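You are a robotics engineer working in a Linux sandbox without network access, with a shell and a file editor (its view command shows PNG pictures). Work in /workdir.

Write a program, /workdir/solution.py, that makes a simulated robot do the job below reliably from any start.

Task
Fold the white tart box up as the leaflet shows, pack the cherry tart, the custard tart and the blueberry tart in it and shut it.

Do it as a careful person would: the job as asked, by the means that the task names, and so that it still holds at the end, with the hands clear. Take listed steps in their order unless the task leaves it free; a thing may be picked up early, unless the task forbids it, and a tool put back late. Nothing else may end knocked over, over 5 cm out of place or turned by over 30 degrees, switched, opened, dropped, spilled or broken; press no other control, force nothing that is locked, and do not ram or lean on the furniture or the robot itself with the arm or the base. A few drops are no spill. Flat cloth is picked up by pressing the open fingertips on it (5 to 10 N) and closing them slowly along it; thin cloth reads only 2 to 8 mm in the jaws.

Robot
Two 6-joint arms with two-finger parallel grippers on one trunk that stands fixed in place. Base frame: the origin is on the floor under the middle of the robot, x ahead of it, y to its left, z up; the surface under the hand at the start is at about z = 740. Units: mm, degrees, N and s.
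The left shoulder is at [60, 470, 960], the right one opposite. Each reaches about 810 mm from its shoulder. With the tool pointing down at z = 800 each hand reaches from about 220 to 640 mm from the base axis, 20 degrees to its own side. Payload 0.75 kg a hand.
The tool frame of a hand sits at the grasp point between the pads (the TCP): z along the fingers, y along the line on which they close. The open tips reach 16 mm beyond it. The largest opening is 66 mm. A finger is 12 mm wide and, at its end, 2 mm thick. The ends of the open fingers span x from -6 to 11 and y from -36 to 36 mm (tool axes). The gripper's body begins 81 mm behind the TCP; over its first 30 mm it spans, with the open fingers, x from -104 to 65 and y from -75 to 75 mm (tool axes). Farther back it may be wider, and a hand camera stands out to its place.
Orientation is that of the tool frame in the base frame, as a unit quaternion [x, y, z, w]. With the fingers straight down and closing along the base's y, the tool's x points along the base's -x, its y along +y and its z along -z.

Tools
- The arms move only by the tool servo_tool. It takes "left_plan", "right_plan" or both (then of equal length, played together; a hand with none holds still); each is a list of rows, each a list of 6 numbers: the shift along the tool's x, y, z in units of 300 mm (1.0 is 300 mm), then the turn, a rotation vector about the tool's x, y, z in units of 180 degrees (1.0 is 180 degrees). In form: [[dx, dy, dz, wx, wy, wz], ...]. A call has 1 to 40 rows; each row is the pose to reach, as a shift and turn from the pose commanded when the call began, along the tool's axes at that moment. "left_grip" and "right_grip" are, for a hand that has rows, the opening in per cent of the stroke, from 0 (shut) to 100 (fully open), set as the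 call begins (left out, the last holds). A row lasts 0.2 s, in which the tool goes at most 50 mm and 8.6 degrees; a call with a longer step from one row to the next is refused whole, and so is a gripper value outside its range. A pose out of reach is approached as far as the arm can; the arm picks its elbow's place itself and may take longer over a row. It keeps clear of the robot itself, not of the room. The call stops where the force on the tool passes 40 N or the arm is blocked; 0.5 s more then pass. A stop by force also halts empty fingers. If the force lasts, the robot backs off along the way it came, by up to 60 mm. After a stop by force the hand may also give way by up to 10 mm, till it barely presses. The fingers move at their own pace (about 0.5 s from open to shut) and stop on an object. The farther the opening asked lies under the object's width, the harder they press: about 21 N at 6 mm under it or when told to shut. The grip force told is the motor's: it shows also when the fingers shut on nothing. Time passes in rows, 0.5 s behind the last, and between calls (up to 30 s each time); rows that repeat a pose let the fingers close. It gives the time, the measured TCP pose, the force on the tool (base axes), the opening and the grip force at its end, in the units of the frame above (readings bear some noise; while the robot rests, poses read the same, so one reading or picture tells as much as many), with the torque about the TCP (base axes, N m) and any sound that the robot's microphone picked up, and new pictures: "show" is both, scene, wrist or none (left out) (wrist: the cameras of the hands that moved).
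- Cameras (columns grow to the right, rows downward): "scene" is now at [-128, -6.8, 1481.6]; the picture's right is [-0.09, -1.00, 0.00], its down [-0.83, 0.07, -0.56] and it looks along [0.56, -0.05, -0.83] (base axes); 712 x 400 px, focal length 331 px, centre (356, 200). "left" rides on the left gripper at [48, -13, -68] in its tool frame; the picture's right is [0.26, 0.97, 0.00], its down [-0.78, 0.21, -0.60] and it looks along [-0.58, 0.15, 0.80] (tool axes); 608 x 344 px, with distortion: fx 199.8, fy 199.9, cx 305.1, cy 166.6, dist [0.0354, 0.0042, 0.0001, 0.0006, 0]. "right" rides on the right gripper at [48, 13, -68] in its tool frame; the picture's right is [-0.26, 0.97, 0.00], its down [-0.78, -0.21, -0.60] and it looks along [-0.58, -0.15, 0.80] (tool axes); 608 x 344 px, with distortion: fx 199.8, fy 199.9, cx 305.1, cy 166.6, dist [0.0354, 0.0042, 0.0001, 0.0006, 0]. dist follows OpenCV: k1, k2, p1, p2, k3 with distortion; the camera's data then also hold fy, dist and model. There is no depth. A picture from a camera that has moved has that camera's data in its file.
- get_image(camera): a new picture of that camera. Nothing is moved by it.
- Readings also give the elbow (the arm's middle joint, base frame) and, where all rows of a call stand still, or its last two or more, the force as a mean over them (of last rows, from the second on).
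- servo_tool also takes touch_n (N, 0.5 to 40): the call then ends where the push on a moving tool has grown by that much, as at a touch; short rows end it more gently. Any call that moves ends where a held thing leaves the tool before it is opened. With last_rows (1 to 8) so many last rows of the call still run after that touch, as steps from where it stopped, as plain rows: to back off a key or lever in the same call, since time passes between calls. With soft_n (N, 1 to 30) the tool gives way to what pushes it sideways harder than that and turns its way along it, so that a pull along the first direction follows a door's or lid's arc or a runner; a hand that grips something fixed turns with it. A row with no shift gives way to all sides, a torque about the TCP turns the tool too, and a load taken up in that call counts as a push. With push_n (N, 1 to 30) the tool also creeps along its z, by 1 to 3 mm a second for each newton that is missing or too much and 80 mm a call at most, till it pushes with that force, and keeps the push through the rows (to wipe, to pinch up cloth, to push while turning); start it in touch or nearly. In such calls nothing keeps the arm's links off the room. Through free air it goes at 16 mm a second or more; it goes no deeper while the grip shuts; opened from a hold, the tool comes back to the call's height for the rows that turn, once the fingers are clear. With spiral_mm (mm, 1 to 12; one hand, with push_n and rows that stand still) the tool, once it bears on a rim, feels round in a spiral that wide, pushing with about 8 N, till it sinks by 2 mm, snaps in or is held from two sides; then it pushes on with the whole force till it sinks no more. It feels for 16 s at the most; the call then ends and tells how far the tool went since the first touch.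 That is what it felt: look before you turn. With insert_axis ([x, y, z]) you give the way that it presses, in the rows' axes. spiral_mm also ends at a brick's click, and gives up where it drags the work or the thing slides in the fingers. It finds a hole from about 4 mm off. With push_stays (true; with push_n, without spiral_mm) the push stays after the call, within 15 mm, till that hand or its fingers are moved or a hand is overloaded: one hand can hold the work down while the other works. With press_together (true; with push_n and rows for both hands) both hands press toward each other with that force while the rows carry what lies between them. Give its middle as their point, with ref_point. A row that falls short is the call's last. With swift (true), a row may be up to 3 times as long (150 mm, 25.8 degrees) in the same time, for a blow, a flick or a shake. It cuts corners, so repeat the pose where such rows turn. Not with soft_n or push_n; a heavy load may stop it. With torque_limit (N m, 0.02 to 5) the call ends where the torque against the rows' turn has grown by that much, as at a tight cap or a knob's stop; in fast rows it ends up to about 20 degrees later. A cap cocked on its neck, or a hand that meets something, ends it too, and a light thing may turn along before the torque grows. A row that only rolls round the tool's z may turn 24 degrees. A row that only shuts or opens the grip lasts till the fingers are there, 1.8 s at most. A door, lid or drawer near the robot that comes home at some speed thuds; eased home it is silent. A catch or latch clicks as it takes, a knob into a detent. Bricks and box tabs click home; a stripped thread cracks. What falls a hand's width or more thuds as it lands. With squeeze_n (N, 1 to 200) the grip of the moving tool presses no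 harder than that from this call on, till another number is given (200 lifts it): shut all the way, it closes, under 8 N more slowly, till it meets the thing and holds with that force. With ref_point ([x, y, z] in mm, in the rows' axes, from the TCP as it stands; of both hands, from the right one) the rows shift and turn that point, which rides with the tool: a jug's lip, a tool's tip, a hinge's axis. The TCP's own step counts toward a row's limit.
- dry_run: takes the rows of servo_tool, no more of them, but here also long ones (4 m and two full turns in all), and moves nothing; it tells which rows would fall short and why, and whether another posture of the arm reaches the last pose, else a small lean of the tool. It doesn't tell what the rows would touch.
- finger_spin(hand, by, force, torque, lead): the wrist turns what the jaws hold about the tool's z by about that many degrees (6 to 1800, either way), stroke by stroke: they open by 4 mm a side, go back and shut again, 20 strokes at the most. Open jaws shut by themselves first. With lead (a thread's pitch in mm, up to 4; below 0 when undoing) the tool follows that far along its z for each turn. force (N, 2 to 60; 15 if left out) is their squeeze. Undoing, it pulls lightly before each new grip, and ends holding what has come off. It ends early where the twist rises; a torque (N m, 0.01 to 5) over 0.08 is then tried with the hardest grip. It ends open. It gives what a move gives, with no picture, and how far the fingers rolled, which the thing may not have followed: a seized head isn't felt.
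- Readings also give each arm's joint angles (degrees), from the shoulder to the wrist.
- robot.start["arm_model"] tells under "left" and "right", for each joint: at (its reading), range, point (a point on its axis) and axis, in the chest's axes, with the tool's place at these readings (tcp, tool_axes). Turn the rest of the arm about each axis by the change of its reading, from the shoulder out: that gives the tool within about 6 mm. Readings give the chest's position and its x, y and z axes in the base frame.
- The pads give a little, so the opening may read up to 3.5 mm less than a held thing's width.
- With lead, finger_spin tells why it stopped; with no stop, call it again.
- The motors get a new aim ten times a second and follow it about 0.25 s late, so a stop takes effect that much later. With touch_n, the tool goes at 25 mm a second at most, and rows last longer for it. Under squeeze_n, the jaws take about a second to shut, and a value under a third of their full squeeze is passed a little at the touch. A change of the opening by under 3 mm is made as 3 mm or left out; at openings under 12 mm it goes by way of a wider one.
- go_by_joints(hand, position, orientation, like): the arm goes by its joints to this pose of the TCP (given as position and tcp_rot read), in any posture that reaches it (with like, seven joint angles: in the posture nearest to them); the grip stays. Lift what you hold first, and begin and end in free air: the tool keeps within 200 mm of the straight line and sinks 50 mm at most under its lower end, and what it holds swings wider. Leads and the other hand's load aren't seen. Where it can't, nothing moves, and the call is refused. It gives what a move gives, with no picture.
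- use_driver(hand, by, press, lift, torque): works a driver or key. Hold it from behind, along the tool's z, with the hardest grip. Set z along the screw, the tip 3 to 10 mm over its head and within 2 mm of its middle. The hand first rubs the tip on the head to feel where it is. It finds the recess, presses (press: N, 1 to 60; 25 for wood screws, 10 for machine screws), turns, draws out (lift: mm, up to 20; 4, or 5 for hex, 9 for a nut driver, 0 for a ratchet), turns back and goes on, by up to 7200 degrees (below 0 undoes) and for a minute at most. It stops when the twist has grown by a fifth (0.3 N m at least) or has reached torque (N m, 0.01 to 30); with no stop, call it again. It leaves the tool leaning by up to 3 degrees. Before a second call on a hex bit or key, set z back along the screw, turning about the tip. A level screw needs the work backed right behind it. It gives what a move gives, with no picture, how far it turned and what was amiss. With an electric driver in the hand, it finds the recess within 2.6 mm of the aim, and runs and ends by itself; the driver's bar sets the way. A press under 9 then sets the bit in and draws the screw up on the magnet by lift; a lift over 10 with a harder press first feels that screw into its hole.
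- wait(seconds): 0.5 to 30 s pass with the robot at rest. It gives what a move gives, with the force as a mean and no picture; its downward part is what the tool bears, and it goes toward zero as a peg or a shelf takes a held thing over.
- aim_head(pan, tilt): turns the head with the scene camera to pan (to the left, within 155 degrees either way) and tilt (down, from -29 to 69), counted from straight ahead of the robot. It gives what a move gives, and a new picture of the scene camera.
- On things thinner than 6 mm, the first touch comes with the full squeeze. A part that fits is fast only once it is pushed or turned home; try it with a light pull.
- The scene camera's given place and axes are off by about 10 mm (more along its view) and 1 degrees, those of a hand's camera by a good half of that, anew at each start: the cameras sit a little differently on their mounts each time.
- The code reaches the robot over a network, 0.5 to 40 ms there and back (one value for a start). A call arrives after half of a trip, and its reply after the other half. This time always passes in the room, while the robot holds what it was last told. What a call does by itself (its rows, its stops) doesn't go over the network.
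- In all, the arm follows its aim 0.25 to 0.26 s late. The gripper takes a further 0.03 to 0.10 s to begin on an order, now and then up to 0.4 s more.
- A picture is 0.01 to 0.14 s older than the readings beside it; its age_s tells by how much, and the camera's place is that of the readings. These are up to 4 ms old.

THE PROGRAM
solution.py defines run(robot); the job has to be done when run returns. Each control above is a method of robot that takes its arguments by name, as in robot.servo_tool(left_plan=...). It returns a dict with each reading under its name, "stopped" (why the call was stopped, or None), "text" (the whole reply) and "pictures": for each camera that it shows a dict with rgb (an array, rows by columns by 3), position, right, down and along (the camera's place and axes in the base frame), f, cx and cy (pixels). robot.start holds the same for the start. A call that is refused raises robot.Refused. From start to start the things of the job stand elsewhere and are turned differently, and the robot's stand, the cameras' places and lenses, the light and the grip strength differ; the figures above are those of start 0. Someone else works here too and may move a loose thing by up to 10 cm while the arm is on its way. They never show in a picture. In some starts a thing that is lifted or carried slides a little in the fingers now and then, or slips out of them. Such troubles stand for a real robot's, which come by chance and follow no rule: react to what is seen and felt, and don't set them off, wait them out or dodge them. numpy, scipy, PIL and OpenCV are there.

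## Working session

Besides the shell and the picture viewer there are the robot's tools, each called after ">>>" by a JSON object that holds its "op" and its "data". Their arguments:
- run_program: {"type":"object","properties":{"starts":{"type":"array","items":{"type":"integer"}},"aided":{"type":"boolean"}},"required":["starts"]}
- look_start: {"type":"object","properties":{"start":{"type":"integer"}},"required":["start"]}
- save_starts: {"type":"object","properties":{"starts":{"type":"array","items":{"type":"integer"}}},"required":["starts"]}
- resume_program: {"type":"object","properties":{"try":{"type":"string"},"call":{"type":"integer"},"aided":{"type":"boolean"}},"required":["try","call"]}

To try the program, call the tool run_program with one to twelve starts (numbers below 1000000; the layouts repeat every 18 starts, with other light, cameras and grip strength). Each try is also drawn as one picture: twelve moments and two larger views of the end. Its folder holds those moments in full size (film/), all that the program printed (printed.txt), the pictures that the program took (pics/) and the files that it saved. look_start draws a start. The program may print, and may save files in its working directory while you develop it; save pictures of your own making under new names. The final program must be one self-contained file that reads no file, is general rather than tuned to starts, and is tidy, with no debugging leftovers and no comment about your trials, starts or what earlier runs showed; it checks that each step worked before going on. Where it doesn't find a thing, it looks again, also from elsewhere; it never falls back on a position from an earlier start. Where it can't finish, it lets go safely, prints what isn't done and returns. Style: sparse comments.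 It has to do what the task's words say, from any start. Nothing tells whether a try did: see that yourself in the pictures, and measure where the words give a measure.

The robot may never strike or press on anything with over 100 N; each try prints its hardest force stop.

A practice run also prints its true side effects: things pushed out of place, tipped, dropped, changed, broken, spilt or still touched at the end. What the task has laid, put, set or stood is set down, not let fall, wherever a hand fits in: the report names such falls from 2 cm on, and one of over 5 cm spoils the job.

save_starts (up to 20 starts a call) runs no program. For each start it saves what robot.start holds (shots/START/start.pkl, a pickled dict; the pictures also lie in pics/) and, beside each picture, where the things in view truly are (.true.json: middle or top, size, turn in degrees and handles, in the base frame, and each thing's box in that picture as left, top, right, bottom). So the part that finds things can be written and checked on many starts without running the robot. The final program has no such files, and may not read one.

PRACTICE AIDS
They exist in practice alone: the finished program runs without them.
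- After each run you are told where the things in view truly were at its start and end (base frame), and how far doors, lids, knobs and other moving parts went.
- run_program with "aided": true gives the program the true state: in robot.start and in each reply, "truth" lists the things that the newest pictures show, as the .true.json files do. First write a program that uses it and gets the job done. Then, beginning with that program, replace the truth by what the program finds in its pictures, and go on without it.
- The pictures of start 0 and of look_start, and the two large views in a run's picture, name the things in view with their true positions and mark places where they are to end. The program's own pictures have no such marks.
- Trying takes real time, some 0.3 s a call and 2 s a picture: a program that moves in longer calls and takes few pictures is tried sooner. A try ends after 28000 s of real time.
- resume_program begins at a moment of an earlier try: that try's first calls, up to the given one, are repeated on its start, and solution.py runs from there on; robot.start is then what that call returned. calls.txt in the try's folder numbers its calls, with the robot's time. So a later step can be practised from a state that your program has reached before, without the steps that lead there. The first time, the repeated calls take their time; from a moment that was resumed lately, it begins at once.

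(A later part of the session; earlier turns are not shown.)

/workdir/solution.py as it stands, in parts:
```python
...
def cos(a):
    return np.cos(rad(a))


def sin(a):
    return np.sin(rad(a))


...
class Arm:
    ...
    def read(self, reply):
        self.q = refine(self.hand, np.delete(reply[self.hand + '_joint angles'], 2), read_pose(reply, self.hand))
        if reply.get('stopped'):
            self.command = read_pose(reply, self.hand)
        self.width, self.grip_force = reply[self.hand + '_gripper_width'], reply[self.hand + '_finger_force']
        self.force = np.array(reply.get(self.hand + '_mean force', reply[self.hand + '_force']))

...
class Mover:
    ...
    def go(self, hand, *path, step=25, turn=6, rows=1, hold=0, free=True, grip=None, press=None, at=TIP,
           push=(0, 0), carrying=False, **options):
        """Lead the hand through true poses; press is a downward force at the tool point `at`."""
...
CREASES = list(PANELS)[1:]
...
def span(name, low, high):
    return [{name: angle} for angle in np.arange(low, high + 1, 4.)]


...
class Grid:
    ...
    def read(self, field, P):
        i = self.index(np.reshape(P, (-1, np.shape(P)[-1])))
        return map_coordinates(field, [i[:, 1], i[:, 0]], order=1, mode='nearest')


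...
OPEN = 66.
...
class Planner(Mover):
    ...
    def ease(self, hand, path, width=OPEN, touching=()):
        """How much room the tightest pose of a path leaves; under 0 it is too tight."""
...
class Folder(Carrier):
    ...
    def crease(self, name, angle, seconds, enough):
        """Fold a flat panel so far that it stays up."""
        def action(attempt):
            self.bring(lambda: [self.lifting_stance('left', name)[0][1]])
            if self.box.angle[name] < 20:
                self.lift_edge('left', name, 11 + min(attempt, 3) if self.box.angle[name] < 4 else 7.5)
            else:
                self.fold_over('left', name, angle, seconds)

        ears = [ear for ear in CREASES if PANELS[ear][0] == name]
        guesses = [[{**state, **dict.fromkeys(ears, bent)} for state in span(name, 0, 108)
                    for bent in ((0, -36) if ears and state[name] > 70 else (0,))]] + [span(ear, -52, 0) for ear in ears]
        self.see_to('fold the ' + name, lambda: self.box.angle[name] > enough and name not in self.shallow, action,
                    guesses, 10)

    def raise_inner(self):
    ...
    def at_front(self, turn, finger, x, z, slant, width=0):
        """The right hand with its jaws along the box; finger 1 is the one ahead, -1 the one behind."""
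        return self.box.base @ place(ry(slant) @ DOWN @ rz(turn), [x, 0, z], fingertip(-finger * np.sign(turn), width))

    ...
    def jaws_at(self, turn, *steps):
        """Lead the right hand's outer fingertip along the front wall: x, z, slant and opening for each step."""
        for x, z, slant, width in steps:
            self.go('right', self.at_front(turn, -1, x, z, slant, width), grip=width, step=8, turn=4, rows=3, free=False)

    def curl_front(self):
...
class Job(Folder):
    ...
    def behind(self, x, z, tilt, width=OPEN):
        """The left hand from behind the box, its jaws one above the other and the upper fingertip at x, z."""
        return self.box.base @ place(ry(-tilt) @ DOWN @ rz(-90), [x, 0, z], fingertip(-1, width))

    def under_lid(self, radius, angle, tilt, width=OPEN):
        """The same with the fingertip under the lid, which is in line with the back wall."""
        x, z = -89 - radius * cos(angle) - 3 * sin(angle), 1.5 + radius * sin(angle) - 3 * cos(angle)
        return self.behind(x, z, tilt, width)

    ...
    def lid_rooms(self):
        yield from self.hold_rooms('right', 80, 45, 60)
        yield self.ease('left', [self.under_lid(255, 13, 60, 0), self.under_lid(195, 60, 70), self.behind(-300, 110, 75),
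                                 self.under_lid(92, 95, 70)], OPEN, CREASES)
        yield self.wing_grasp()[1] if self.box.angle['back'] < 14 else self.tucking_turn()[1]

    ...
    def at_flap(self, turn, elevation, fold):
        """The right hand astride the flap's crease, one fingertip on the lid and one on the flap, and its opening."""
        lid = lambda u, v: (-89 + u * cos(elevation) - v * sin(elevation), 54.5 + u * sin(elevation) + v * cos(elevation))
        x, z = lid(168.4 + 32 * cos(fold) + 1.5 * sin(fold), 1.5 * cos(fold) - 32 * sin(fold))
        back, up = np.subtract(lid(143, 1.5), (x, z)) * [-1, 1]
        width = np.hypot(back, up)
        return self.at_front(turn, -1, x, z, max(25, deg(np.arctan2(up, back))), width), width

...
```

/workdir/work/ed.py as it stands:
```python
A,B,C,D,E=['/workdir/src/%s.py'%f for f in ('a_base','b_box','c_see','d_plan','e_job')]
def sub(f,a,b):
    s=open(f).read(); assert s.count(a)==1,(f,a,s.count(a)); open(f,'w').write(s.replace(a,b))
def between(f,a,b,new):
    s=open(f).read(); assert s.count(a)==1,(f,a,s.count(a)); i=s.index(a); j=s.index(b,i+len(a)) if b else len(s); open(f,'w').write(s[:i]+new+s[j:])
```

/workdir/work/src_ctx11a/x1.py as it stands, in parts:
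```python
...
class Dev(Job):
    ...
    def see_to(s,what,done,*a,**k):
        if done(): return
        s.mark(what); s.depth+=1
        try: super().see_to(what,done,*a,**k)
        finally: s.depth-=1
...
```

```bash
cd /workdir && python3 - <<'P'
exec(open('work/ed.py').read())
sub(E,"""        guesses = [[{**state, **dict.fromkeys(ears, bent)} for state in span(name, 0, 108)
                    for bent in ((0, -36) if ears and state[name] > 70 else (0,))]] + [span(ear, -52, 0) for ear in ears]
        self.see_to('fold the ' + name, lambda: self.box.angle[name] > enough and name not in self.shallow, action,
                    guesses, 10)
""","""        states = [{**state, **dict.fromkeys(ears, bent)} for state in span(name, 0, 108)
                  for bent in ((0, -36) if ears and state[name] > 70 else (0,))]
        self.see_to('fold the ' + name, lambda: self.box.angle[name] > enough and name not in self.shallow, action,
                    [states] + [span(ear, -52, 0) for ear in ears], 10)
""")
sub(E,"""            self.go('right', self.at_front(turn, -1, x, z, slant, width), grip=width, step=8, turn=4, rows=3, free=False)
""","""            T = self.at_front(turn, -1, x, z, slant, width)
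            self.go('right', T, grip=width, step=8, turn=4, rows=3, free=False)
""")
sub(E,"""        yield self.ease('left', [self.under_lid(255, 13, 60, 0), self.under_lid(195, 60, 70), self.behind(-300, 110, 75),
                                 self.under_lid(92, 95, 70)], OPEN, CREASES)
""","""        yield self.ease('left', [self.under_lid(255, 13, 60, 0), self.under_lid(195, 60, 70),
                                 self.behind(-300, 110, 75), self.under_lid(92, 95, 70)], OPEN, CREASES)
""")
sub(E,"""        lid = lambda u, v: (-89 + u * cos(elevation) - v * sin(elevation), 54.5 + u * sin(elevation) + v * cos(elevation))
""","""        def lid(u, v):
            return -89 + u * cos(elevation) - v * sin(elevation), 54.5 + u * sin(elevation) + v * cos(elevation)

""")
P
awk 'length>120 {print FILENAME": "FNR}' src/[a-f]_*.py; cat src/x1.py; bash work/mk.sh; tail -3 solution.py
```

```text
import base64, zlib
STATE=None; STATES=[]
class Dev(Job):
    mend=False; depth=0
    def n(s): return len(s.robot.log)-1
    def truth(s,things=None):
        b=Box(s.box.base,s.last if hasattr(s,'last') else ()); th=true_box(things or s.robot.get_image(camera='scene')['truth'],b); s.last=dict(b.angle); return b,th
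    def sight(s,name):
        n=len(s.calibration.sights); super().sight(name); s.robot.log[-1]['tag']='sight'
        if len(s.calibration.sights)==n: print('  sight rejected',name,s.n())
    def view(s,name,slack=None):
        v=super().view(name,slack); e=s.robot.log[-1]; e['camera']=v.camera
        if s.box: e['box']=(s.box.base,dict(s.box.angle))
        if name=='scene': s.scene_i=s.n()
        return v
    def follow(s,start,views,guesses):
        r=super().follow(start,views,guesses); s.share=r[0]; s.robot.log[s.scene_i]['guesses']=[[dict(x) for x in g] for g in guesses]; return r
    def look(s,*g):
        v=super().look(*g); e=s.robot.log[s.scene_i]; e['tag']='look'; e['views']=len(v)
        if not e.get('truth'):
            if g: print('#',s.scene_i,say(s.box))
            return v
        b,th=s.truth(e['truth']); D=inv(b.base)@s.box.base; d=np.r_[s.box.base[:2,3]-b.base[:2,3],yaw_of(D)]; e['true']=(b.base,dict(b.angle))
        bad={n:s.box.angle[n] for n in CREASES if abs(s.box.angle[n]-b.angle[n])>4 and 'white tart box '+TRUE[n] in th}
        jump=not hasattr(s,'d0') or abs(d-s.d0).max()>1.5; s.d0=d
        if g or bad or jump or s.share<.55: print('#',s.scene_i,'(%.0f %.0f %.0f)'%(*b.base[:2,3],yaw_of(b.base)),*['%s=%.0f'%(short(n),b.angle[n]) for n in CREASES if any(n in x[0] for x in g)],'err',d,'sh%.2f'%s.share,*['SAW %s=%.0f/%.0f'%(short(n),a,b.angle[n]) for n,a in bad.items()])
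        if s.mend: s.box.angle.update({n:b.angle[n] for n,a in bad.items() if abs(a-b.angle[n])>8})
        return v
    def peek(s,tag):
        if not s.robot.start.get('truth'): return
        b,th=s.truth(); s.robot.log[-1]['tag']=tag; D=inv(s.box.base)@b.base; R=b.base[:3,:3].T
        print('   ',s.n(),tag,'d(%.0f %.0f %.1f)'%(*D[:2,3],yaw_of(D)),*['%s=%.0f'%(short(n),a) for n,a in b.angle.items() if abs(a-s.box.angle[n])>1.5],*['%s F%s m%s w%.0f/%.0f'%(h[0],(R@a.force).round(),(R@s.miss(h)).round(),a.width,a.grip_force) for h,a in s.arm.items() if not s.parked(h)])
    def find_tarts(s):
        super().find_tarts(); e=s.robot.log[s.scene_i]
        if e.get('truth'):
            T={t['name']:t for t in e['truth']}; d={k[:2]:(c-T[k+' tart']['centre'][:2]).round() for k,c in s.tarts.items() if k+' tart' in T}
            if max(norm(x) for x in d.values())>5: print('  tarts off',s.n(),d)
    def carry(s,kind,hand,pick,put):
        print('  carry',s.n(),kind,hand,tf(pick,PAD)[:2].round(),'->',tf(put,PAD)[:2].round(),'slants',[round(deg(np.arccos(-T[2,2]))) for T in (pick,put)]); super().carry(kind,hand,pick,put)
    def set_down(s,hand,T,above=24):
        if not 40<s.arm[hand].width<48: print('    w',s.arm[hand].width)
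        super().set_down(hand,T,above)
    def slide(s,r): print('  slide',s.n(),'to (%.0f %.0f %.0f)'%(*r[-1][:2,3],yaw_of(r[-1]))); super().slide(r)
    def drag(s,r): print('  drag',s.n(),'to (%.0f %.0f %.0f)'%(*r[-1][:2,3],yaw_of(r[-1]))); super().drag(r)
    def survey(s,n):
        if s.box.angle['near side']>3 or (STATE and len(s.calibration.places)>2): return
        super().survey(n)
    def get_bearings(s):
        if not STATE: super().get_bearings()
    def bring(s,*a):
        if not (STATE and not s.depth): super().bring(*a)
    def see_to(s,what,done,*a,**k):
        if done(): return
        s.mark(what); s.depth+=1
        try: super().see_to(what,done,*a,**k)
        finally: s.depth-=1
    def pack_tarts(s): s.mark('pack'); super().pack_tarts()
    def tuck_flap(s,t): s.peek('tipped'); super().tuck_flap(t); s.peek('tucked')
    def mark(s,what):
        n=s.n()+(STATE[1] if STATE else 0); print('==',n,what,'t%.0f'%(time.time()-s.t0))
        c=s.calibration
        s.marks[n]=zlib.compress(pickle.dumps(dict(arm={h:dict(a.__dict__) for h,a in s.arm.items()},cal=(c.head,c.mounts,c.places,c.sights),box=(s.box.base,dict(s.box.angle)),
            room=(s.room.outline,np.float16(s.room.edge),np.float16(s.room.obstacle)),tarts=dict(s.tarts),more=dict(axes=dict(s.axes),unsure=set(s.unsure),clicks=s.clicks),lean=s.room.lean)))
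    def restore(s,blob):
        d=pickle.loads(zlib.decompress(base64.b64decode(blob))); c=s.calibration
        for h in SIGN: s.arm[h].__dict__.update(d['arm'][h])
        c.head,c.mounts,c.places,c.sights=d['cal']; s.box=Box(*d['box']); s.tarts=d['tarts']; s.last=dict(s.box.angle)
        s.room.outline=d['room'][0]; s.room.edge,s.room.obstacle=map(np.float32,d['room'][1:]); s.room.lean=d.get('lean',np.array([.3,0,0]))
        s.__dict__.update(d.get('more',dict(axes={k:UP for k in TARTS},unsure=set(),clicks=2)))
def run(robot):
    global STATE
    r=Spy(robot); st=r.start
    if STATES:
        sg=list(st['left_position'])+list(st['right_position']) if 'left_position' in st else list(list(st['pictures'].values())[0]['rgb'][::7,::7].mean((0,1)))*2
        STATE=min(STATES,key=lambda x:norm(np.subtract(x[2],sg))); print('state',STATE[3],STATE[1])
    if STATE: Calibration.__init__=lambda s,arms,start: setattr(s,'arms',arms)
    if 'left_position' not in r.start: Arm.read0,Arm.read=Arm.read,lambda s,x: s.read0(x) if 'left_position' in x else None
    j=Dev(r); r.job=j; j.t0=time.time(); j.marks={'off':STATE[1] if STATE else 0}
    if STATE: j.restore(STATE[0])
    try: script(j)
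    except Failed as e: print('FAILED',e)
    finally: r.save(); pickle.dump(j.marks,open('marks.pkl','wb')); print('calls',j.n(),'real',round(time.time()-j.t0))
    except Failed as e: print('FAILED',e)
    finally: r.save(); pickle.dump(j.marks,open('marks.pkl','wb')); print('calls',j.n(),'real',round(time.time()-j.t0))
def script(s): s.do()
```

>>> {"op": "run_program", "data": {"starts": [72,73,74,75,76,77,78,79,80,81,82,83], "aided": true}}

```text
start 72: the program ran to its end; ended at 1758 s after 1027 calls; force stops 0; side effects: none; picture: runs/079_start72/film.png
truly, at the start (base frame, mm): white tart box middle [405.0, 266.0, 741.0], turned 67.0 degrees; cherry tart middle [355.0, 37.0, 751.0], turned 77.0 degrees; white tart box inside top [404.0, 267.0, 743.0], turned 67.0 degrees; custard tart middle [522.0, -59.0, 751.0], turned 163.0 degrees; blueberry tart middle [615.0, 45.0, 751.0], turned -29.0 degrees; white tart box right side middle [449.0, 368.0, 741.0], turned to -0.0 degrees (shut 90.0, open 0.0); leaflet middle [589.0, 468.0, 873.0], turned -38.0 degrees; white tart box right back ear middle [343.0, 413.0, 741.0], turned to 0.0 degrees (shut 90.0, open 0.0); white tart box back wall middle [299.0, 312.0, 741.0], turned to -0.0 degrees (shut 90.0, open 0.0); white tart box right front ear middle [555.0, 322.0, 741.0], turned to -0.0 degrees (shut 90.0, open 0.0); white tart box front wall middle [512.0, 220.0, 741.0], turned to -0.0 degrees (shut 90.0, open 0.0); white tart box left side middle [361.0, 165.0, 741.0], turned to -0.0 degrees (shut 90.0, open 0.0); white tart box wall top middle [539.0, 209.0, 741.0], turned to -0.0 degrees (shut 90.0, open 0.0); white tart box left back ear middle [256.0, 211.0, 741.0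], turned to 0.0 degrees (shut 90.0, open 0.0); white tart box inner wall middle [566.0, 197.0, 741.0], turned to -0.0 degrees (shut 90.0, open 0.0); white tart box left front ear middle [467.0, 119.0, 741.0], turned to -0.0 degrees (shut 90.0, open 0.0)
truly, at the end (base frame, mm): white tart box middle [442.0, -20.0, 741.0], turned 15.0 degrees; custard tart middle [424.0, -60.0, 754.0], turned -109.0 degrees; leaflet middle [589.0, 468.0, 873.0], turned -38.0 degrees; white tart box left front ear middle [412.0, -125.0, 768.0], turned to 74.1 degrees (shut 90.0, open 0.0); white tart box inner wall middle [475.0, -145.0, 775.0], turned to 63.3 degrees (shut 90.0, open 0.0); white tart box wall top middle [478.0, -158.0, 751.0], turned to 55.8 degrees (shut 90.0, open 0.0); white tart box front wall middle [471.0, -132.0, 745.0], turned to 7.3 degrees (shut 90.0, open 0.0); white tart box lid flap middle [463.0, -100.0, 772.0], turned to 74.0 degrees (shut 90.0, open 0.0); white tart box right front ear middle [520.0, -96.0, 768.0], turned to 74.0 degrees (shut 90.0, open 0.0); white tart box left side middle [361.0, -41.0, 768.0], turned to 90.2 degrees (shut 90.0, open 0.0); white tart box left lid wing middle [364.0, -37.0, 773.0], turned to 90.0 degrees (shut 90.0, open 0.0); white tart box back wall middle [419.0, 67.0, 768.0], turned to 87.6 degrees (shut 90.0, open 0.0)
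truly, parts that move: white tart box right side turns from 90 (shut) to 0 (open) degrees: -0 at the start, -0 to 157.3 on the way, 90.2 at the end; white tart box right back ear turns from 90 (shut) to 0 (open) degrees: 0 at the start, -66.6 to 151.2 on the way, 89.5 at the end; white tart box back wall turns from 90 (shut) to 0 (open) degrees: -0 at the start, -1.2 to 90.5 on the way, 87.6 at the end; white tart box right front ear turns from 90 (shut) to 0 (open) degrees: -0 at the start, -66.7 to 149.3 on the way, 74 at the end; white tart box front wall turns from 90 (shut) to 0 (open) degrees: -0 at the start, -0.2 to 90.8 on the way, 7.3 at the end; white tart box left side turns from 90 (shut) to 0 (open) degrees: -0 at the start, -0 to 159 on the way, 90.2 at the end; white tart box wall top turns from 90 (shut) to 0 (open) degrees: -0 at the start, -0 to 97.3 on the way, 55.8 at the end; white tart box left back ear turns from 90 (shut) to 0 (open) degrees: 0 at the start, -72.1 to 149.1 on the way, 89.5 at the end
sh0.67 SAW fro=90/45 SAW inn=98/64
  tarts off 892 {'cu': array([ -8., -10.]), 'bl': array([  1., -16.]), 'ch': array([-0., -6.])}
  carry 895 custard right [ 586. -188.] -> [419. -55.] slants [8, 8]
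# 915 (440 -9 -75) err [-3.1 -8.7 -1. ] sh0.67 SAW fro=90/45 SAW top=81/56 SAW inn=98/64
  tarts off 916 {'bl': array([  1., -16.]), 'ch': array([-0., -6.]), 'cu': array([-3., -7.])}
  carry 919 blueberry left [652. 190.] -> [464. -11.] slants [24, 24]
# 937 (440 -9 -75) err [-3.  -8.7 -1. ] sh0.67 SAW fro=90/45 SAW top=81/56 SAW inn=98/64 SAW fla=66/62
  tarts off 938 {'ch': array([-0., -6.]), 'cu': array([-3., -7.]), 'bl': array([-1., -9.])}
== 938 shut the lid t2006
# 941 (440 -9 -75) err [-2.9 -8.7 -1.2] sh0.58 SAW fro=90/45 SAW top=81/56 SAW inn=98/64 SAW fla=67/62
# 948 (440 -9 -75) err [-2.5 -9.8 -1.3] sh0.59 SAW fro=90/45 SAW top=81/57 SAW inn=98/66 SAW fla=68/62
# 956 (440 -10 -75) lid=55 fla=62 err [-0.8 -9.  -1.1] sh0.44 SAW top=81/56 SAW inn=98/64
    959 tipped d(-9 3 1.0) fro=44 top=56 inn=64 nw=90 nfe=88 fw=89 ffe=88 l F[-0.  1.  1.] m[-2.  5.  1.] w54/0 r F[ 0. -0. -1.] m[ 0. -1. -1.] w40/0
    971 tucked d(-11 5 1.6) fro=43 top=55 inn=64 bac=90 lid=79 fla=55 nw=90 nfe=88 fw=89 ffe=88 l F[-0.  1.  1.] m[-1.  3.  1.] w54/0 r F[ 1. -3.  2.] m[-4.  1. 10.] w56/1
# 972 (441 -7 -74) lid=79 fla=55 err [-3.4 -9.5 -1.4] sh0.48 SAW fro=90/43 SAW top=81/55 SAW inn=98/64 SAW bac=86/90 SAW fla=36/55
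# 982 (441 -9 -75) bac=51 lid=46 fla=54 nw=90 fw=89 err [-2.9 -8.3 -1.1] sh0.55 SAW fro=90/43 SAW top=81/55 SAW inn=98/63
# 985 (441 -9 -75) err [-1.8 -8.1 -1.2] sh0.47 SAW fro=90/43 SAW top=81/55 SAW inn=98/63
# 991 (441 -9 -75) err [-2.8 -8.4 -1.1] sh0.44 SAW fro=90/42 SAW top=81/58 SAW inn=98/66
# 999 (441 -9 -75) lid=64 fla=54 err [-4.  -9.1 -1.3] sh0.41 SAW top=81/56 SAW inn=98/64
    1002 tipped d(-8 6 1.4) fro=42 top=56 inn=64 nfe=88 fw=89 l F[-1. -1.  0.] m[ 0.  1. -1.] w54/0 r F[ 1. -1. -1.] m[ 0. -1. -1.] w40/0
    1012 tucked d(-3 7 1.5) fro=20 top=55 inn=67 fla=85 nfe=86 fw=88 l F[-0. -0. -1.] m[1. 2. 1.] w54/0 r F[-1.  2.  0.] m[-5. -1.  2.] w56/0
# 1013 (443 -13 -74) lid=85 fla=85 err [-4.3 -8.4 -2. ] sh0.41 SAW fro=90/20 SAW top=81/55 SAW inn=98/67 SAW fla=91/85
# 1027 (442 -20 -75) bac=88 lid=85 fla=74 nw=90 fw=88 err [-3.6 -8.9 -2. ] sh0.77 SAW fro=90/7 SAW top=81/56 SAW inn=98/63 SAW fla=86/74 SAW nfe=90/74 SAW ffe=90/74
The box is folded, packed and shut.
Not sure: the tabs of the inner wall were not heard to click home.
calls 1027 real 2243

start 73: the program ran to its end; ended at 1468 s after 889 calls; force stops 1, the hardest at 40 N; side effects: none; picture: runs/079_start73/film.png
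truly, at the start (base frame, mm): white tart box middle [388.0, 39.0, 741.0], turned -6.0 degrees; cherry tart middle [397.0, -339.0, 751.0], turned 87.0 degrees; white tart box inside top [388.0, 41.0, 743.0], turned -6.0 degrees; custard tart middle [274.0, -266.0, 751.0], turned -176.0 degrees; blueberry tart middle [498.0, -368.0, 751.0], turned -64.0 degrees; white tart box left side middle [278.0, 51.0, 741.0], turned to -0.0 degrees (shut 90.0, open 0.0); white tart box front wall middle [375.0, -76.0, 741.0], turned to -0.0 degrees (shut 90.0, open 0.0); white tart box left front ear middle [265.0, -63.0, 741.0], turned to -0.0 degrees (shut 90.0, open 0.0); white tart box wall top middle [372.0, -105.0, 741.0], turned to -0.0 degrees (shut 90.0, open 0.0); white tart box right side middle [498.0, 28.0, 741.0], turned to -0.0 degrees (shut 90.0, open 0.0); white tart box back wall middle [400.0, 154.0, 741.0], turned to -0.0 degrees (shut 90.0, open 0.0); white tart box inner wall middle [369.0, -135.0, 741.0], turned to -0.0 degrees (shut 90.0, open 0.0); white tart box right front ear middle [485.0, -87.0, 741.0], turned to -0.0 degrees (shut 90.0, open 0.0); white tart box left back ear middle [290.0, 166.0, 741.0], turned to 0.0 degrees (shut 90.0, open 0.0); white tart box right back ear middle [510.0, 142.0, 741.0], turned to 0.0 degrees (shut 90.0, open 0.0); white tart box lid middle [412.0, 264.0, 741.0], turned to 0.0 degrees (shut 90.0, open 0.0)
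truly, at the end (base frame, mm): white tart box middle [436.0, -26.0, 741.0], turned 8.0 degrees; white tart box wall top middle [448.0, -111.0, 795.0], turned to 80.5 degrees (shut 90.0, open 0.0); white tart box front wall middle [448.0, -115.0, 768.0], turned to 89.6 degrees (shut 90.0, open 0.0); white tart box inner wall middle [447.0, -108.0, 769.0], turned to 98.6 degrees (shut 90.0, open 0.0); white tart box back wall middle [423.0, 63.0, 768.0], turned to 88.1 degrees (shut 90.0, open 0.0)
truly, parts that move: white tart box left side turns from 90 (shut) to 0 (open) degrees: -0 at the start, -0 to 156.9 on the way, 89.6 at the end; white tart box front wall turns from 90 (shut) to 0 (open) degrees: -0 at the start, -0.1 to 90.8 on the way, 89.6 at the end; white tart box left front ear turns from 90 (shut) to 0 (open) degrees: -0 at the start, -65.3 to 149.8 on the way, 89.6 at the end; white tart box wall top turns from 90 (shut) to 0 (open) degrees: -0 at the start, -0 to 97.4 on the way, 80.5 at the end; white tart box right side turns from 90 (shut) to 0 (open) degrees: -0 at the start, -0 to 157.3 on the way, 90.2 at the end; white tart box back wall turns from 90 (shut) to 0 (open) degrees: -0 at the start, -1 to 90.5 on the way, 88.1 at the end; white tart box inner wall turns from 90 (shut) to 0 (open) degrees: -0 at the start, -0.4 to 109.7 on the way, 98.6 at the end; white tart box right front ear turns from 90 (shut) to 0 (open) degrees: -0 at the start, -66.5 to 148.9 on the way, 89.6 at the end
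erry tart aside: the fingers have missed the blueberry tart
  carry 412 cherry right [ 396. -336.] -> [ 365. -340.] slants [8, 8]
  NOTE 472 heard: click, click
# 476 (402 -34 -82) fro=90 top=80 inn=99 ns=90 nfe=90 fs=90 ffe=90 err [-5.3  1.9 -0.1] sh0.83
== 482 fold the far back ear t1057
# 503 (400 -31 -82) fbe=87 err [-4.2  1.8 -0.1] sh0.86
== 504 fold the near back ear t1128
# 516 (399 -31 -82) nbe=87 err [-4.5  1.1 -0.1] sh0.82 SAW nbe=80/87
== 523 fold the far wing t1202
# 526 (399 -31 -82) err [-4.1  1.8 -0. ] sh0.72 SAW nbe=81/87
  NOTE 542 stopped in row 2 (left hand): the held thing left the tool
# 550 (387 -32 -82) fw=27 err [-3.   1.5  0.1] sh0.74
# 576 (387 -32 -82) fw=93 err [-3.6  1.8 -0.1] sh0.64
== 577 fold the near wing t1314
  slide 580 to (435 -15 -82)
# 617 (438 -17 -83) nw=29 err [-4.   1.   0.2] sh0.86
# 642 (435 -16 -83) nw=91 err [-4.5  0.6  0. ] sh0.81
== 643 fold the flap t1434
# 670 (436 -23 -82) fla=26 err [-3.5  1.1 -0. ] sh0.85
# 693 (435 -23 -82) fla=29 err [-3.7  1.   0. ] sh0.81
# 719 (436 -24 -82) fla=62 err [-3.7  1.4 -0. ] sh0.80
== 722 raise the back wall t1547
# 725 (436 -24 -82) err [-4.5  2.6 -0.1] sh0.80 SAW fbe=82/86
# 733 (436 -24 -82) err [-4.5  1.  -0.2] sh0.74 SAW fbe=81/86
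# 746 (437 -22 -82) bac=18 err [-4.2  1.7  0.3] sh0.79
# 763 (437 -22 -82) bac=38 err [-5.1  2.1 -0.1] sh0.61 SAW fbe=81/87
== 770 pack t1646
  carry 774 cherry right [ 366. -342.] -> [401.  14.] slants [16, 16]
  tarts off 793 {'bl': array([-4.,  2.]), 'cu': array([-4.,  1.]), 'ch': array([-5.,  5.])}
  carry 796 custard right [ 270. -263.] -> [409. -58.] slants [8, 8]
  tarts off 817 {'bl': array([-4.,  2.]), 'ch': array([-5.,  5.]), 'cu': array([-5.,  1.])}
  carry 820 blueberry right [ 528. -428.] -> [459. -20.] slants [8, 8]
  tarts off 841 {'ch': array([-5.,  5.]), 'cu': array([-5.,  1.]), 'bl': array([-3.,  3.])}
== 841 shut the lid t1752
# 844 (436 -24 -82) err [-3.9  1.8 -0.3] sh0.70 SAW fbe=81/87
# 852 (436 -24 -82) err [-4.1 -0.2 -0.2] sh0.72 SAW fbe=81/87
# 860 (436 -26 -82) lid=53 fla=62 err [-4.5  2.4  0.1] sh0.58
    863 tipped d(3 4 -0.3) fla=62 fw=93 l F[ 0. -0.  1.] m[-2.  5.  4.] w54/0 r F[-0.  1.  0.] m[ 1. -1. -0.] w40/0
    874 tucked d(3 4 0.0) fw=93 l F[ 0. -0.  0.] m[1. 2. 5.] w54/0 r F[ 0. -2.  0.] m[-1. -1.  2.] w57/0
# 875 (436 -26 -82) lid=85 fla=92 err [-4.4  1.7 -0.1] sh0.64
# 889 (436 -26 -82) bac=88 lid=85 fla=86 nw=90 fw=93 err [-4.6  0.4 -0. ] sh0.87
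The box is folded, packed and shut.
calls 889 real 1871

start 74: the program ran to its end; ended at 1583 s after 975 calls; force stops 0; side effects: none; picture: runs/079_start74/film.png
truly, at the start (base frame, mm): white tart box middle [395.0, 27.0, 741.0], turned 18.0 degrees; cherry tart middle [568.0, -279.0, 751.0], turned 30.0 degrees; white tart box inside top [394.0, 29.0, 743.0], turned 18.0 degrees; custard tart middle [444.0, -247.0, 751.0], turned 32.0 degrees; blueberry tart middle [316.0, -269.0, 751.0], turned 1.0 degrees; white tart box back wall middle [358.0, 137.0, 741.0], turned to -0.0 degrees (shut 90.0, open 0.0); white tart box left side middle [290.0, -8.0, 741.0], turned to -0.0 degrees (shut 90.0, open 0.0); white tart box left back ear middle [254.0, 101.0, 741.0], turned to 0.0 degrees (shut 90.0, open 0.0); white tart box right side middle [500.0, 62.0, 741.0], turned to -0.0 degrees (shut 90.0, open 0.0); white tart box right back ear middle [463.0, 171.0, 741.0], turned to 0.0 degrees (shut 90.0, open 0.0); white tart box front wall middle [431.0, -83.0, 741.0], turned to -0.0 degrees (shut 90.0, open 0.0); white tart box lid middle [323.0, 242.0, 741.0], turned to 0.0 degrees (shut 90.0, open 0.0); white tart box left front ear middle [326.0, -117.0, 741.0], turned to -0.0 degrees (shut 90.0, open 0.0); white tart box left lid wing middle [227.0, 213.0, 741.0], turned to 0.0 degrees (shut 90.0, open 0.0); white tart box wall top middle [441.0, -111.0, 741.0], turned to -0.0 degrees (shut 90.0, open 0.0); white tart box inner wall middle [450.0, -139.0, 741.0], turned to -0.0 degrees (shut 90.0, open 0.0)
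truly, at the end (base frame, mm): white tart box middle [432.0, -22.0, 741.0], turned 8.0 degrees; white tart box wall top middle [444.0, -108.0, 795.0], turned to 80.5 degrees (shut 90.0, open 0.0); white tart box front wall middle [444.0, -111.0, 768.0], turned to 89.5 degrees (shut 90.0, open 0.0); white tart box inner wall middle [444.0, -104.0, 769.0], turned to 98.6 degrees (shut 90.0, open 0.0); white tart box back wall middle [420.0, 67.0, 768.0], turned to 88.0 degrees (shut 90.0, open 0.0)
truly, parts that move: white tart box back wall turns from 90 (shut) to 0 (open) degrees: -0 at the start, -0.7 to 90.5 on the way, 88 at the end; white tart box left side turns from 90 (shut) to 0 (open) degrees: -0 at the start, -0 to 156.5 on the way, 89.5 at the end; white tart box left back ear turns from 90 (shut) to 0 (open) degrees: 0 at the start, -63.9 to 149 on the way, 90 at the end; white tart box right side turns from 90 (shut) to 0 (open) degrees: -0 at the start, -0 to 158.6 on the way, 90.3 at the end; white tart box right back ear turns from 90 (shut) to 0 (open) degrees: 0 at the start, -70.6 to 150.9 on the way, 90 at the end; white tart box front wall turns from 90 (shut) to 0 (open) degrees: -0 at the start, -0.1 to 90.5 on the way, 89.5 at the end; white tart box lid turns from 90 (shut) to 0 (open) degrees: 0 at the start, -1.2 to 93.7 on the way, 93.7 at the end; white tart box left front ear turns from 90 (shut) to 0 (open) degrees: -0 at the start, -63.9 to 150 on the way, 89.6 at the end
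OTE 509 stopped in row 3 (right hand): the held thing left the tool
  NOTE 516 heard: click, click
# 520 (393 -29 -83) fro=90 top=80 inn=99 ns=90 nfe=90 fs=90 ffe=87 err [-1.2 -0.2  0.1] sh0.91
== 526 fold the far back ear t1137
# 550 (393 -29 -83) fbe=87 err [-0.6  0.2  0.1] sh0.89
== 551 fold the near back ear t1209
# 566 (394 -28 -83) nbe=86 err [-1.6  0.2  0.2] sh0.74 SAW nbe=78/86
== 573 fold the far wing t1294
# 576 (394 -28 -83) err [-0.7  0.6  0.3] sh0.74 SAW nbe=79/86
  NOTE 589 stopped in row 5 (left hand): the held thing left the tool
# 600 (383 -27 -83) fw=20 err [-1.2 -0.2  0. ] sh0.67
# 604 (383 -27 -83) err [-1.4  0.5  0.1] sh0.72 SAW nbe=82/86
  NOTE 617 stopped in row 6 (left hand): the held thing left the tool
# 628 (377 -29 -82) fw=50 err [-0.8 -0.1  0.1] sh0.70
# 653 (377 -29 -82) fw=94 err [-1.  -0.4  0. ] sh0.71
== 654 fold the near wing t1447
  slide 657 to (435 -15 -82)
# 673 (434 -16 -82) err [-2.  -0.2  0.1] sh0.91
# 699 (433 -15 -82) nw=9 err [-2.2 -0.1 -0.3] sh0.91
# 728 (434 -15 -83) nw=40 err [-1.7 -0.4 -0.1] sh0.90
# 753 (432 -14 -83) nw=92 err [-2.1 -0.9 -0.1] sh0.82
== 754 fold the flap t1583
  NOTE 774 stopped in row 2 (left hand): the held thing left the tool
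# 782 (432 -21 -82) fla=36 err [-1.4 -0.2  0. ] sh0.91
# 806 (432 -22 -82) fla=60 err [-1.7  0.1  0.2] sh0.90
== 809 raise the back wall t1661
# 821 (432 -22 -82) err [-1.2 -0.6  0.1] sh0.70 SAW nw=96/92
# 834 (432 -22 -82) bac=18 err [-1.9 -0.   0.2] sh0.67 SAW nw=96/90
# 838 (432 -22 -82) err [-1.8  0.7  0. ] sh0.72 SAW nw=95/90
# 848 (433 -21 -82) bac=38 err [-2.3 -0.  -0.1] sh0.72
== 855 pack t1765
  carry 859 cherry right [ 568. -278.] -> [400.  13.] slants [8, 8]
  carry 883 custard right [ 350. -326.] -> [409. -57.] slants [8, 8]
  carry 904 blueberry right [ 307. -275.] -> [458. -18.] slants [8, 8]
== 925 shut the lid t1873
# 928 (433 -21 -82) err [-1.3 -0.7  0.1] sh0.82 SAW fbe=83/87
# 937 (433 -21 -82) err [-2.2 -0.7 -0.3] sh0.72 SAW fbe=83/87
# 945 (433 -22 -82) lid=55 fla=60 err [-1.2  0.5  0.2] sh0.60
    948 tipped d(1 1 -0.2) lid=55 nw=90 fw=94 fbe=87 l F[-1.  0.  0.] m[-2.  6.  1.] w54/0 r F[ 1. -2. -0.] m[ 3. -2. -0.] w40/0
    960 tucked d(0 1 -0.3) nw=90 fw=94 fbe=87 l F[-0.  0.  0.] m[-1.  3.  2.] w54/1 r F[-0.  2. -0.] m[0. 3. 2.] w56/0
# 961 (433 -22 -82) lid=84 fla=93 err [-1.5 -0.1  0.6] sh0.59
# 975 (432 -22 -82) bac=88 lid=84 fla=86 nw=90 fw=94 err [-1.5 -1.   0. ] sh0.90 SAW bac=84/88
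The box is folded, packed and shut.
calls 975 real 2014

start 75: the program ran to its end; ended at 1570 s after 941 calls; force stops 4, the hardest at 42 N; side effects: none; picture: runs/079_start75/film.png
truly, at the start (base frame, mm): white tart box middle [462.0, 34.0, 741.0], turned -17.0 degrees; cherry tart middle [267.0, -274.0, 751.0], turned -86.0 degrees; white tart box inside top [463.0, 36.0, 743.0], turned -17.0 degrees; custard tart middle [369.0, -310.0, 751.0], turned -54.0 degrees; blueberry tart middle [545.0, -369.0, 751.0], turned -43.0 degrees; white tart box inner wall middle [411.0, -134.0, 741.0], turned to -0.0 degrees (shut 90.0, open 0.0); white tart box wall top middle [420.0, -105.0, 741.0], turned to -0.0 degrees (shut 90.0, open 0.0); white tart box left front ear middle [323.0, -44.0, 741.0], turned to -0.0 degrees (shut 90.0, open 0.0); white tart box left side middle [356.0, 66.0, 741.0], turned to -0.0 degrees (shut 90.0, open 0.0); white tart box front wall middle [428.0, -77.0, 741.0], turned to -0.0 degrees (shut 90.0, open 0.0); white tart box right front ear middle [534.0, -108.0, 741.0], turned to -0.0 degrees (shut 90.0, open 0.0); white tart box left back ear middle [390.0, 176.0, 741.0], turned to 0.0 degrees (shut 90.0, open 0.0); white tart box back wall middle [496.0, 145.0, 741.0], turned to -0.0 degrees (shut 90.0, open 0.0); white tart box right side middle [568.0, 2.0, 741.0], turned to -0.0 degrees (shut 90.0, open 0.0); white tart box left lid wing middle [433.0, 283.0, 741.0], turned to 0.0 degrees (shut 90.0, open 0.0)
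truly, at the end (base frame, mm): white tart box middle [430.0, -24.0, 741.0], turned 7.0 degrees; white tart box wall top middle [440.0, -110.0, 795.0], turned to 80.3 degrees (shut 90.0, open 0.0); white tart box front wall middle [440.0, -113.0, 768.0], turned to 89.6 degrees (shut 90.0, open 0.0); white tart box inner wall middle [439.0, -106.0, 769.0], turned to 98.8 degrees (shut 90.0, open 0.0); white tart box back wall middle [420.0, 65.0, 768.0], turned to 89.2 degrees (shut 90.0, open 0.0); white tart box left side middle [346.0, -34.0, 768.0], turned to 89.5 degrees (shut 90.0, open 0.0)
truly, parts that move: white tart box inner wall turns from 90 (shut) to 0 (open) degrees: -0 at the start, -0 to 109.9 on the way, 98.8 at the end; white tart box wall top turns from 90 (shut) to 0 (open) degrees: -0 at the start, -0 to 97.1 on the way, 80.3 at the end; white tart box left front ear turns from 90 (shut) to 0 (open) degrees: -0 at the start, -62.7 to 149.4 on the way, 89.6 at the end; white tart box left side turns from 90 (shut) to 0 (open) degrees: -0 at the start, -0 to 156.1 on the way, 89.5 at the end; white tart box front wall turns from 90 (shut) to 0 (open) degrees: -0 at the start, -0.1 to 90.5 on the way, 89.6 at the end; white tart box right front ear turns from 90 (shut) to 0 (open) degrees: -0 at the start, -70.1 to 150.3 on the way, 89.6 at the end; white tart box left back ear turns from 90 (shut) to 0 (open) degrees: 0 at the start, -62.7 to 148.8 on the way, 90 at the end; white tart box back wall turns from 90 (shut) to 0 (open) degrees: -0 at the start, -0.6 to 90.5 on the way, 89.2 at the end
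fold the far back ear t1110
# 510 (397 -25 -81) err [-1.2 -2.6 -0. ] sh0.88
# 519 (397 -25 -81) err [-1.6 -0.1 -0.2] sh0.74
# 531 (397 -25 -81) fbe=88 err [-1.7 -0.5 -0.4] sh0.90
== 532 fold the near back ear t1184
# 544 (397 -25 -81) nbe=86 err [-0.9  0.4 -0.2] sh0.83
== 551 fold the far wing t1257
  NOTE 569 stopped in row 2 (left hand): the held thing left the tool
# 577 (392 -25 -81) fw=26 err [-1.7  0.5 -0.1] sh0.72
# 605 (391 -24 -80) fw=91 err [-1.9 -0.2 -0.3] sh0.70 SAW fw=95/91
== 606 fold the near wing t1368
  slide 609 to (435 -15 -82)
  NOTE 642 stopped in row 4 (left hand): the force on the tool passed its limit at 42 N 
fold the near wing: the left hand was stopped (stopped in row 4 (left hand): the force on the tool passed its limit at 42 N (the readings are from after the stop); the commanded pose is now the measured one)
# 646 (434 -17 -82) nw=0 err [-2.5 -1.  -0.2] sh0.94
# 649 (434 -17 -82) err [-2.4  0.8 -0.6] sh0.78
  NOTE 660 stopped in row 4 (left hand): the force on the tool passed its limit at 42 N 
fold the near wing: the left hand was stopped (stopped in row 4 (left hand): the force on the tool passed its limit at 42 N (the readings are from after the stop); the commanded pose is now the measured one)
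# 664 (435 -17 -82) nw=1 err [-2.5 -1.  -0.2] sh0.93
# 691 (433 -16 -82) nw=29 err [-1.9 -0.6 -0.2] sh0.92
# 717 (431 -16 -82) nw=92 err [-1.8 -1.5 -0.3] sh0.79 SAW nw=96/92
== 718 fold the flap t1546
# 745 (430 -22 -82) fla=27 err [-2.  -0.7 -0.3] sh0.94
# 770 (430 -22 -82) fla=62 err [-2.2 -0.3 -0.4] sh0.91
== 773 raise the back wall t1611
# 785 (430 -22 -82) err [-2.  -0.6 -0.2] sh0.71 SAW nw=96/92
# 798 (431 -21 -83) bac=19 err [-1.1 -0.5  0.4] sh0.70
# 815 (431 -21 -83) bac=38 err [-2.7  0.1 -0.2] sh0.70
== 822 pack t1728
  carry 826 cherry right [ 268. -278.] -> [398.  14.] slants [8, 8]
  carry 850 custard right [ 370. -312.] -> [405. -58.] slants [8, 8]
  carry 873 blueberry right [ 546. -370.] -> [455. -20.] slants [8, 8]
== 890 shut the lid t1814
# 910 (430 -23 -83) lid=52 fla=62 err [-1.  -0.4  0.2] sh0.61
    913 tipped d(-0 1 -0.0) fw=91 l F[-1.  0.  1.] m[0. 6. 7.] w54/0 r F[-0.  1. -1.] m[1. 2. 1.] w40/0
    926 tucked d(0 1 -0.3) lid=83 fla=94 fw=91 l F[-0.  1.  1.] m[2. 3. 7.] w54/0 r F[-0.  1. -0.] m[-0.  2.  2.] w56/0
# 927 (430 -24 -83) lid=83 fla=94 err [-1.9 -1.6  0.3] sh0.62
# 941 (430 -24 -84) bac=89 lid=83 fla=87 nw=90 fw=91 err [-2.4 -1.  -0.2] sh0.91
The box is folded, packed and shut.
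calls 941 real 1951

start 76: the program ran to its end; ended at 1536 s after 953 calls; force stops 0; side effects: none; picture: runs/079_start76/film.png
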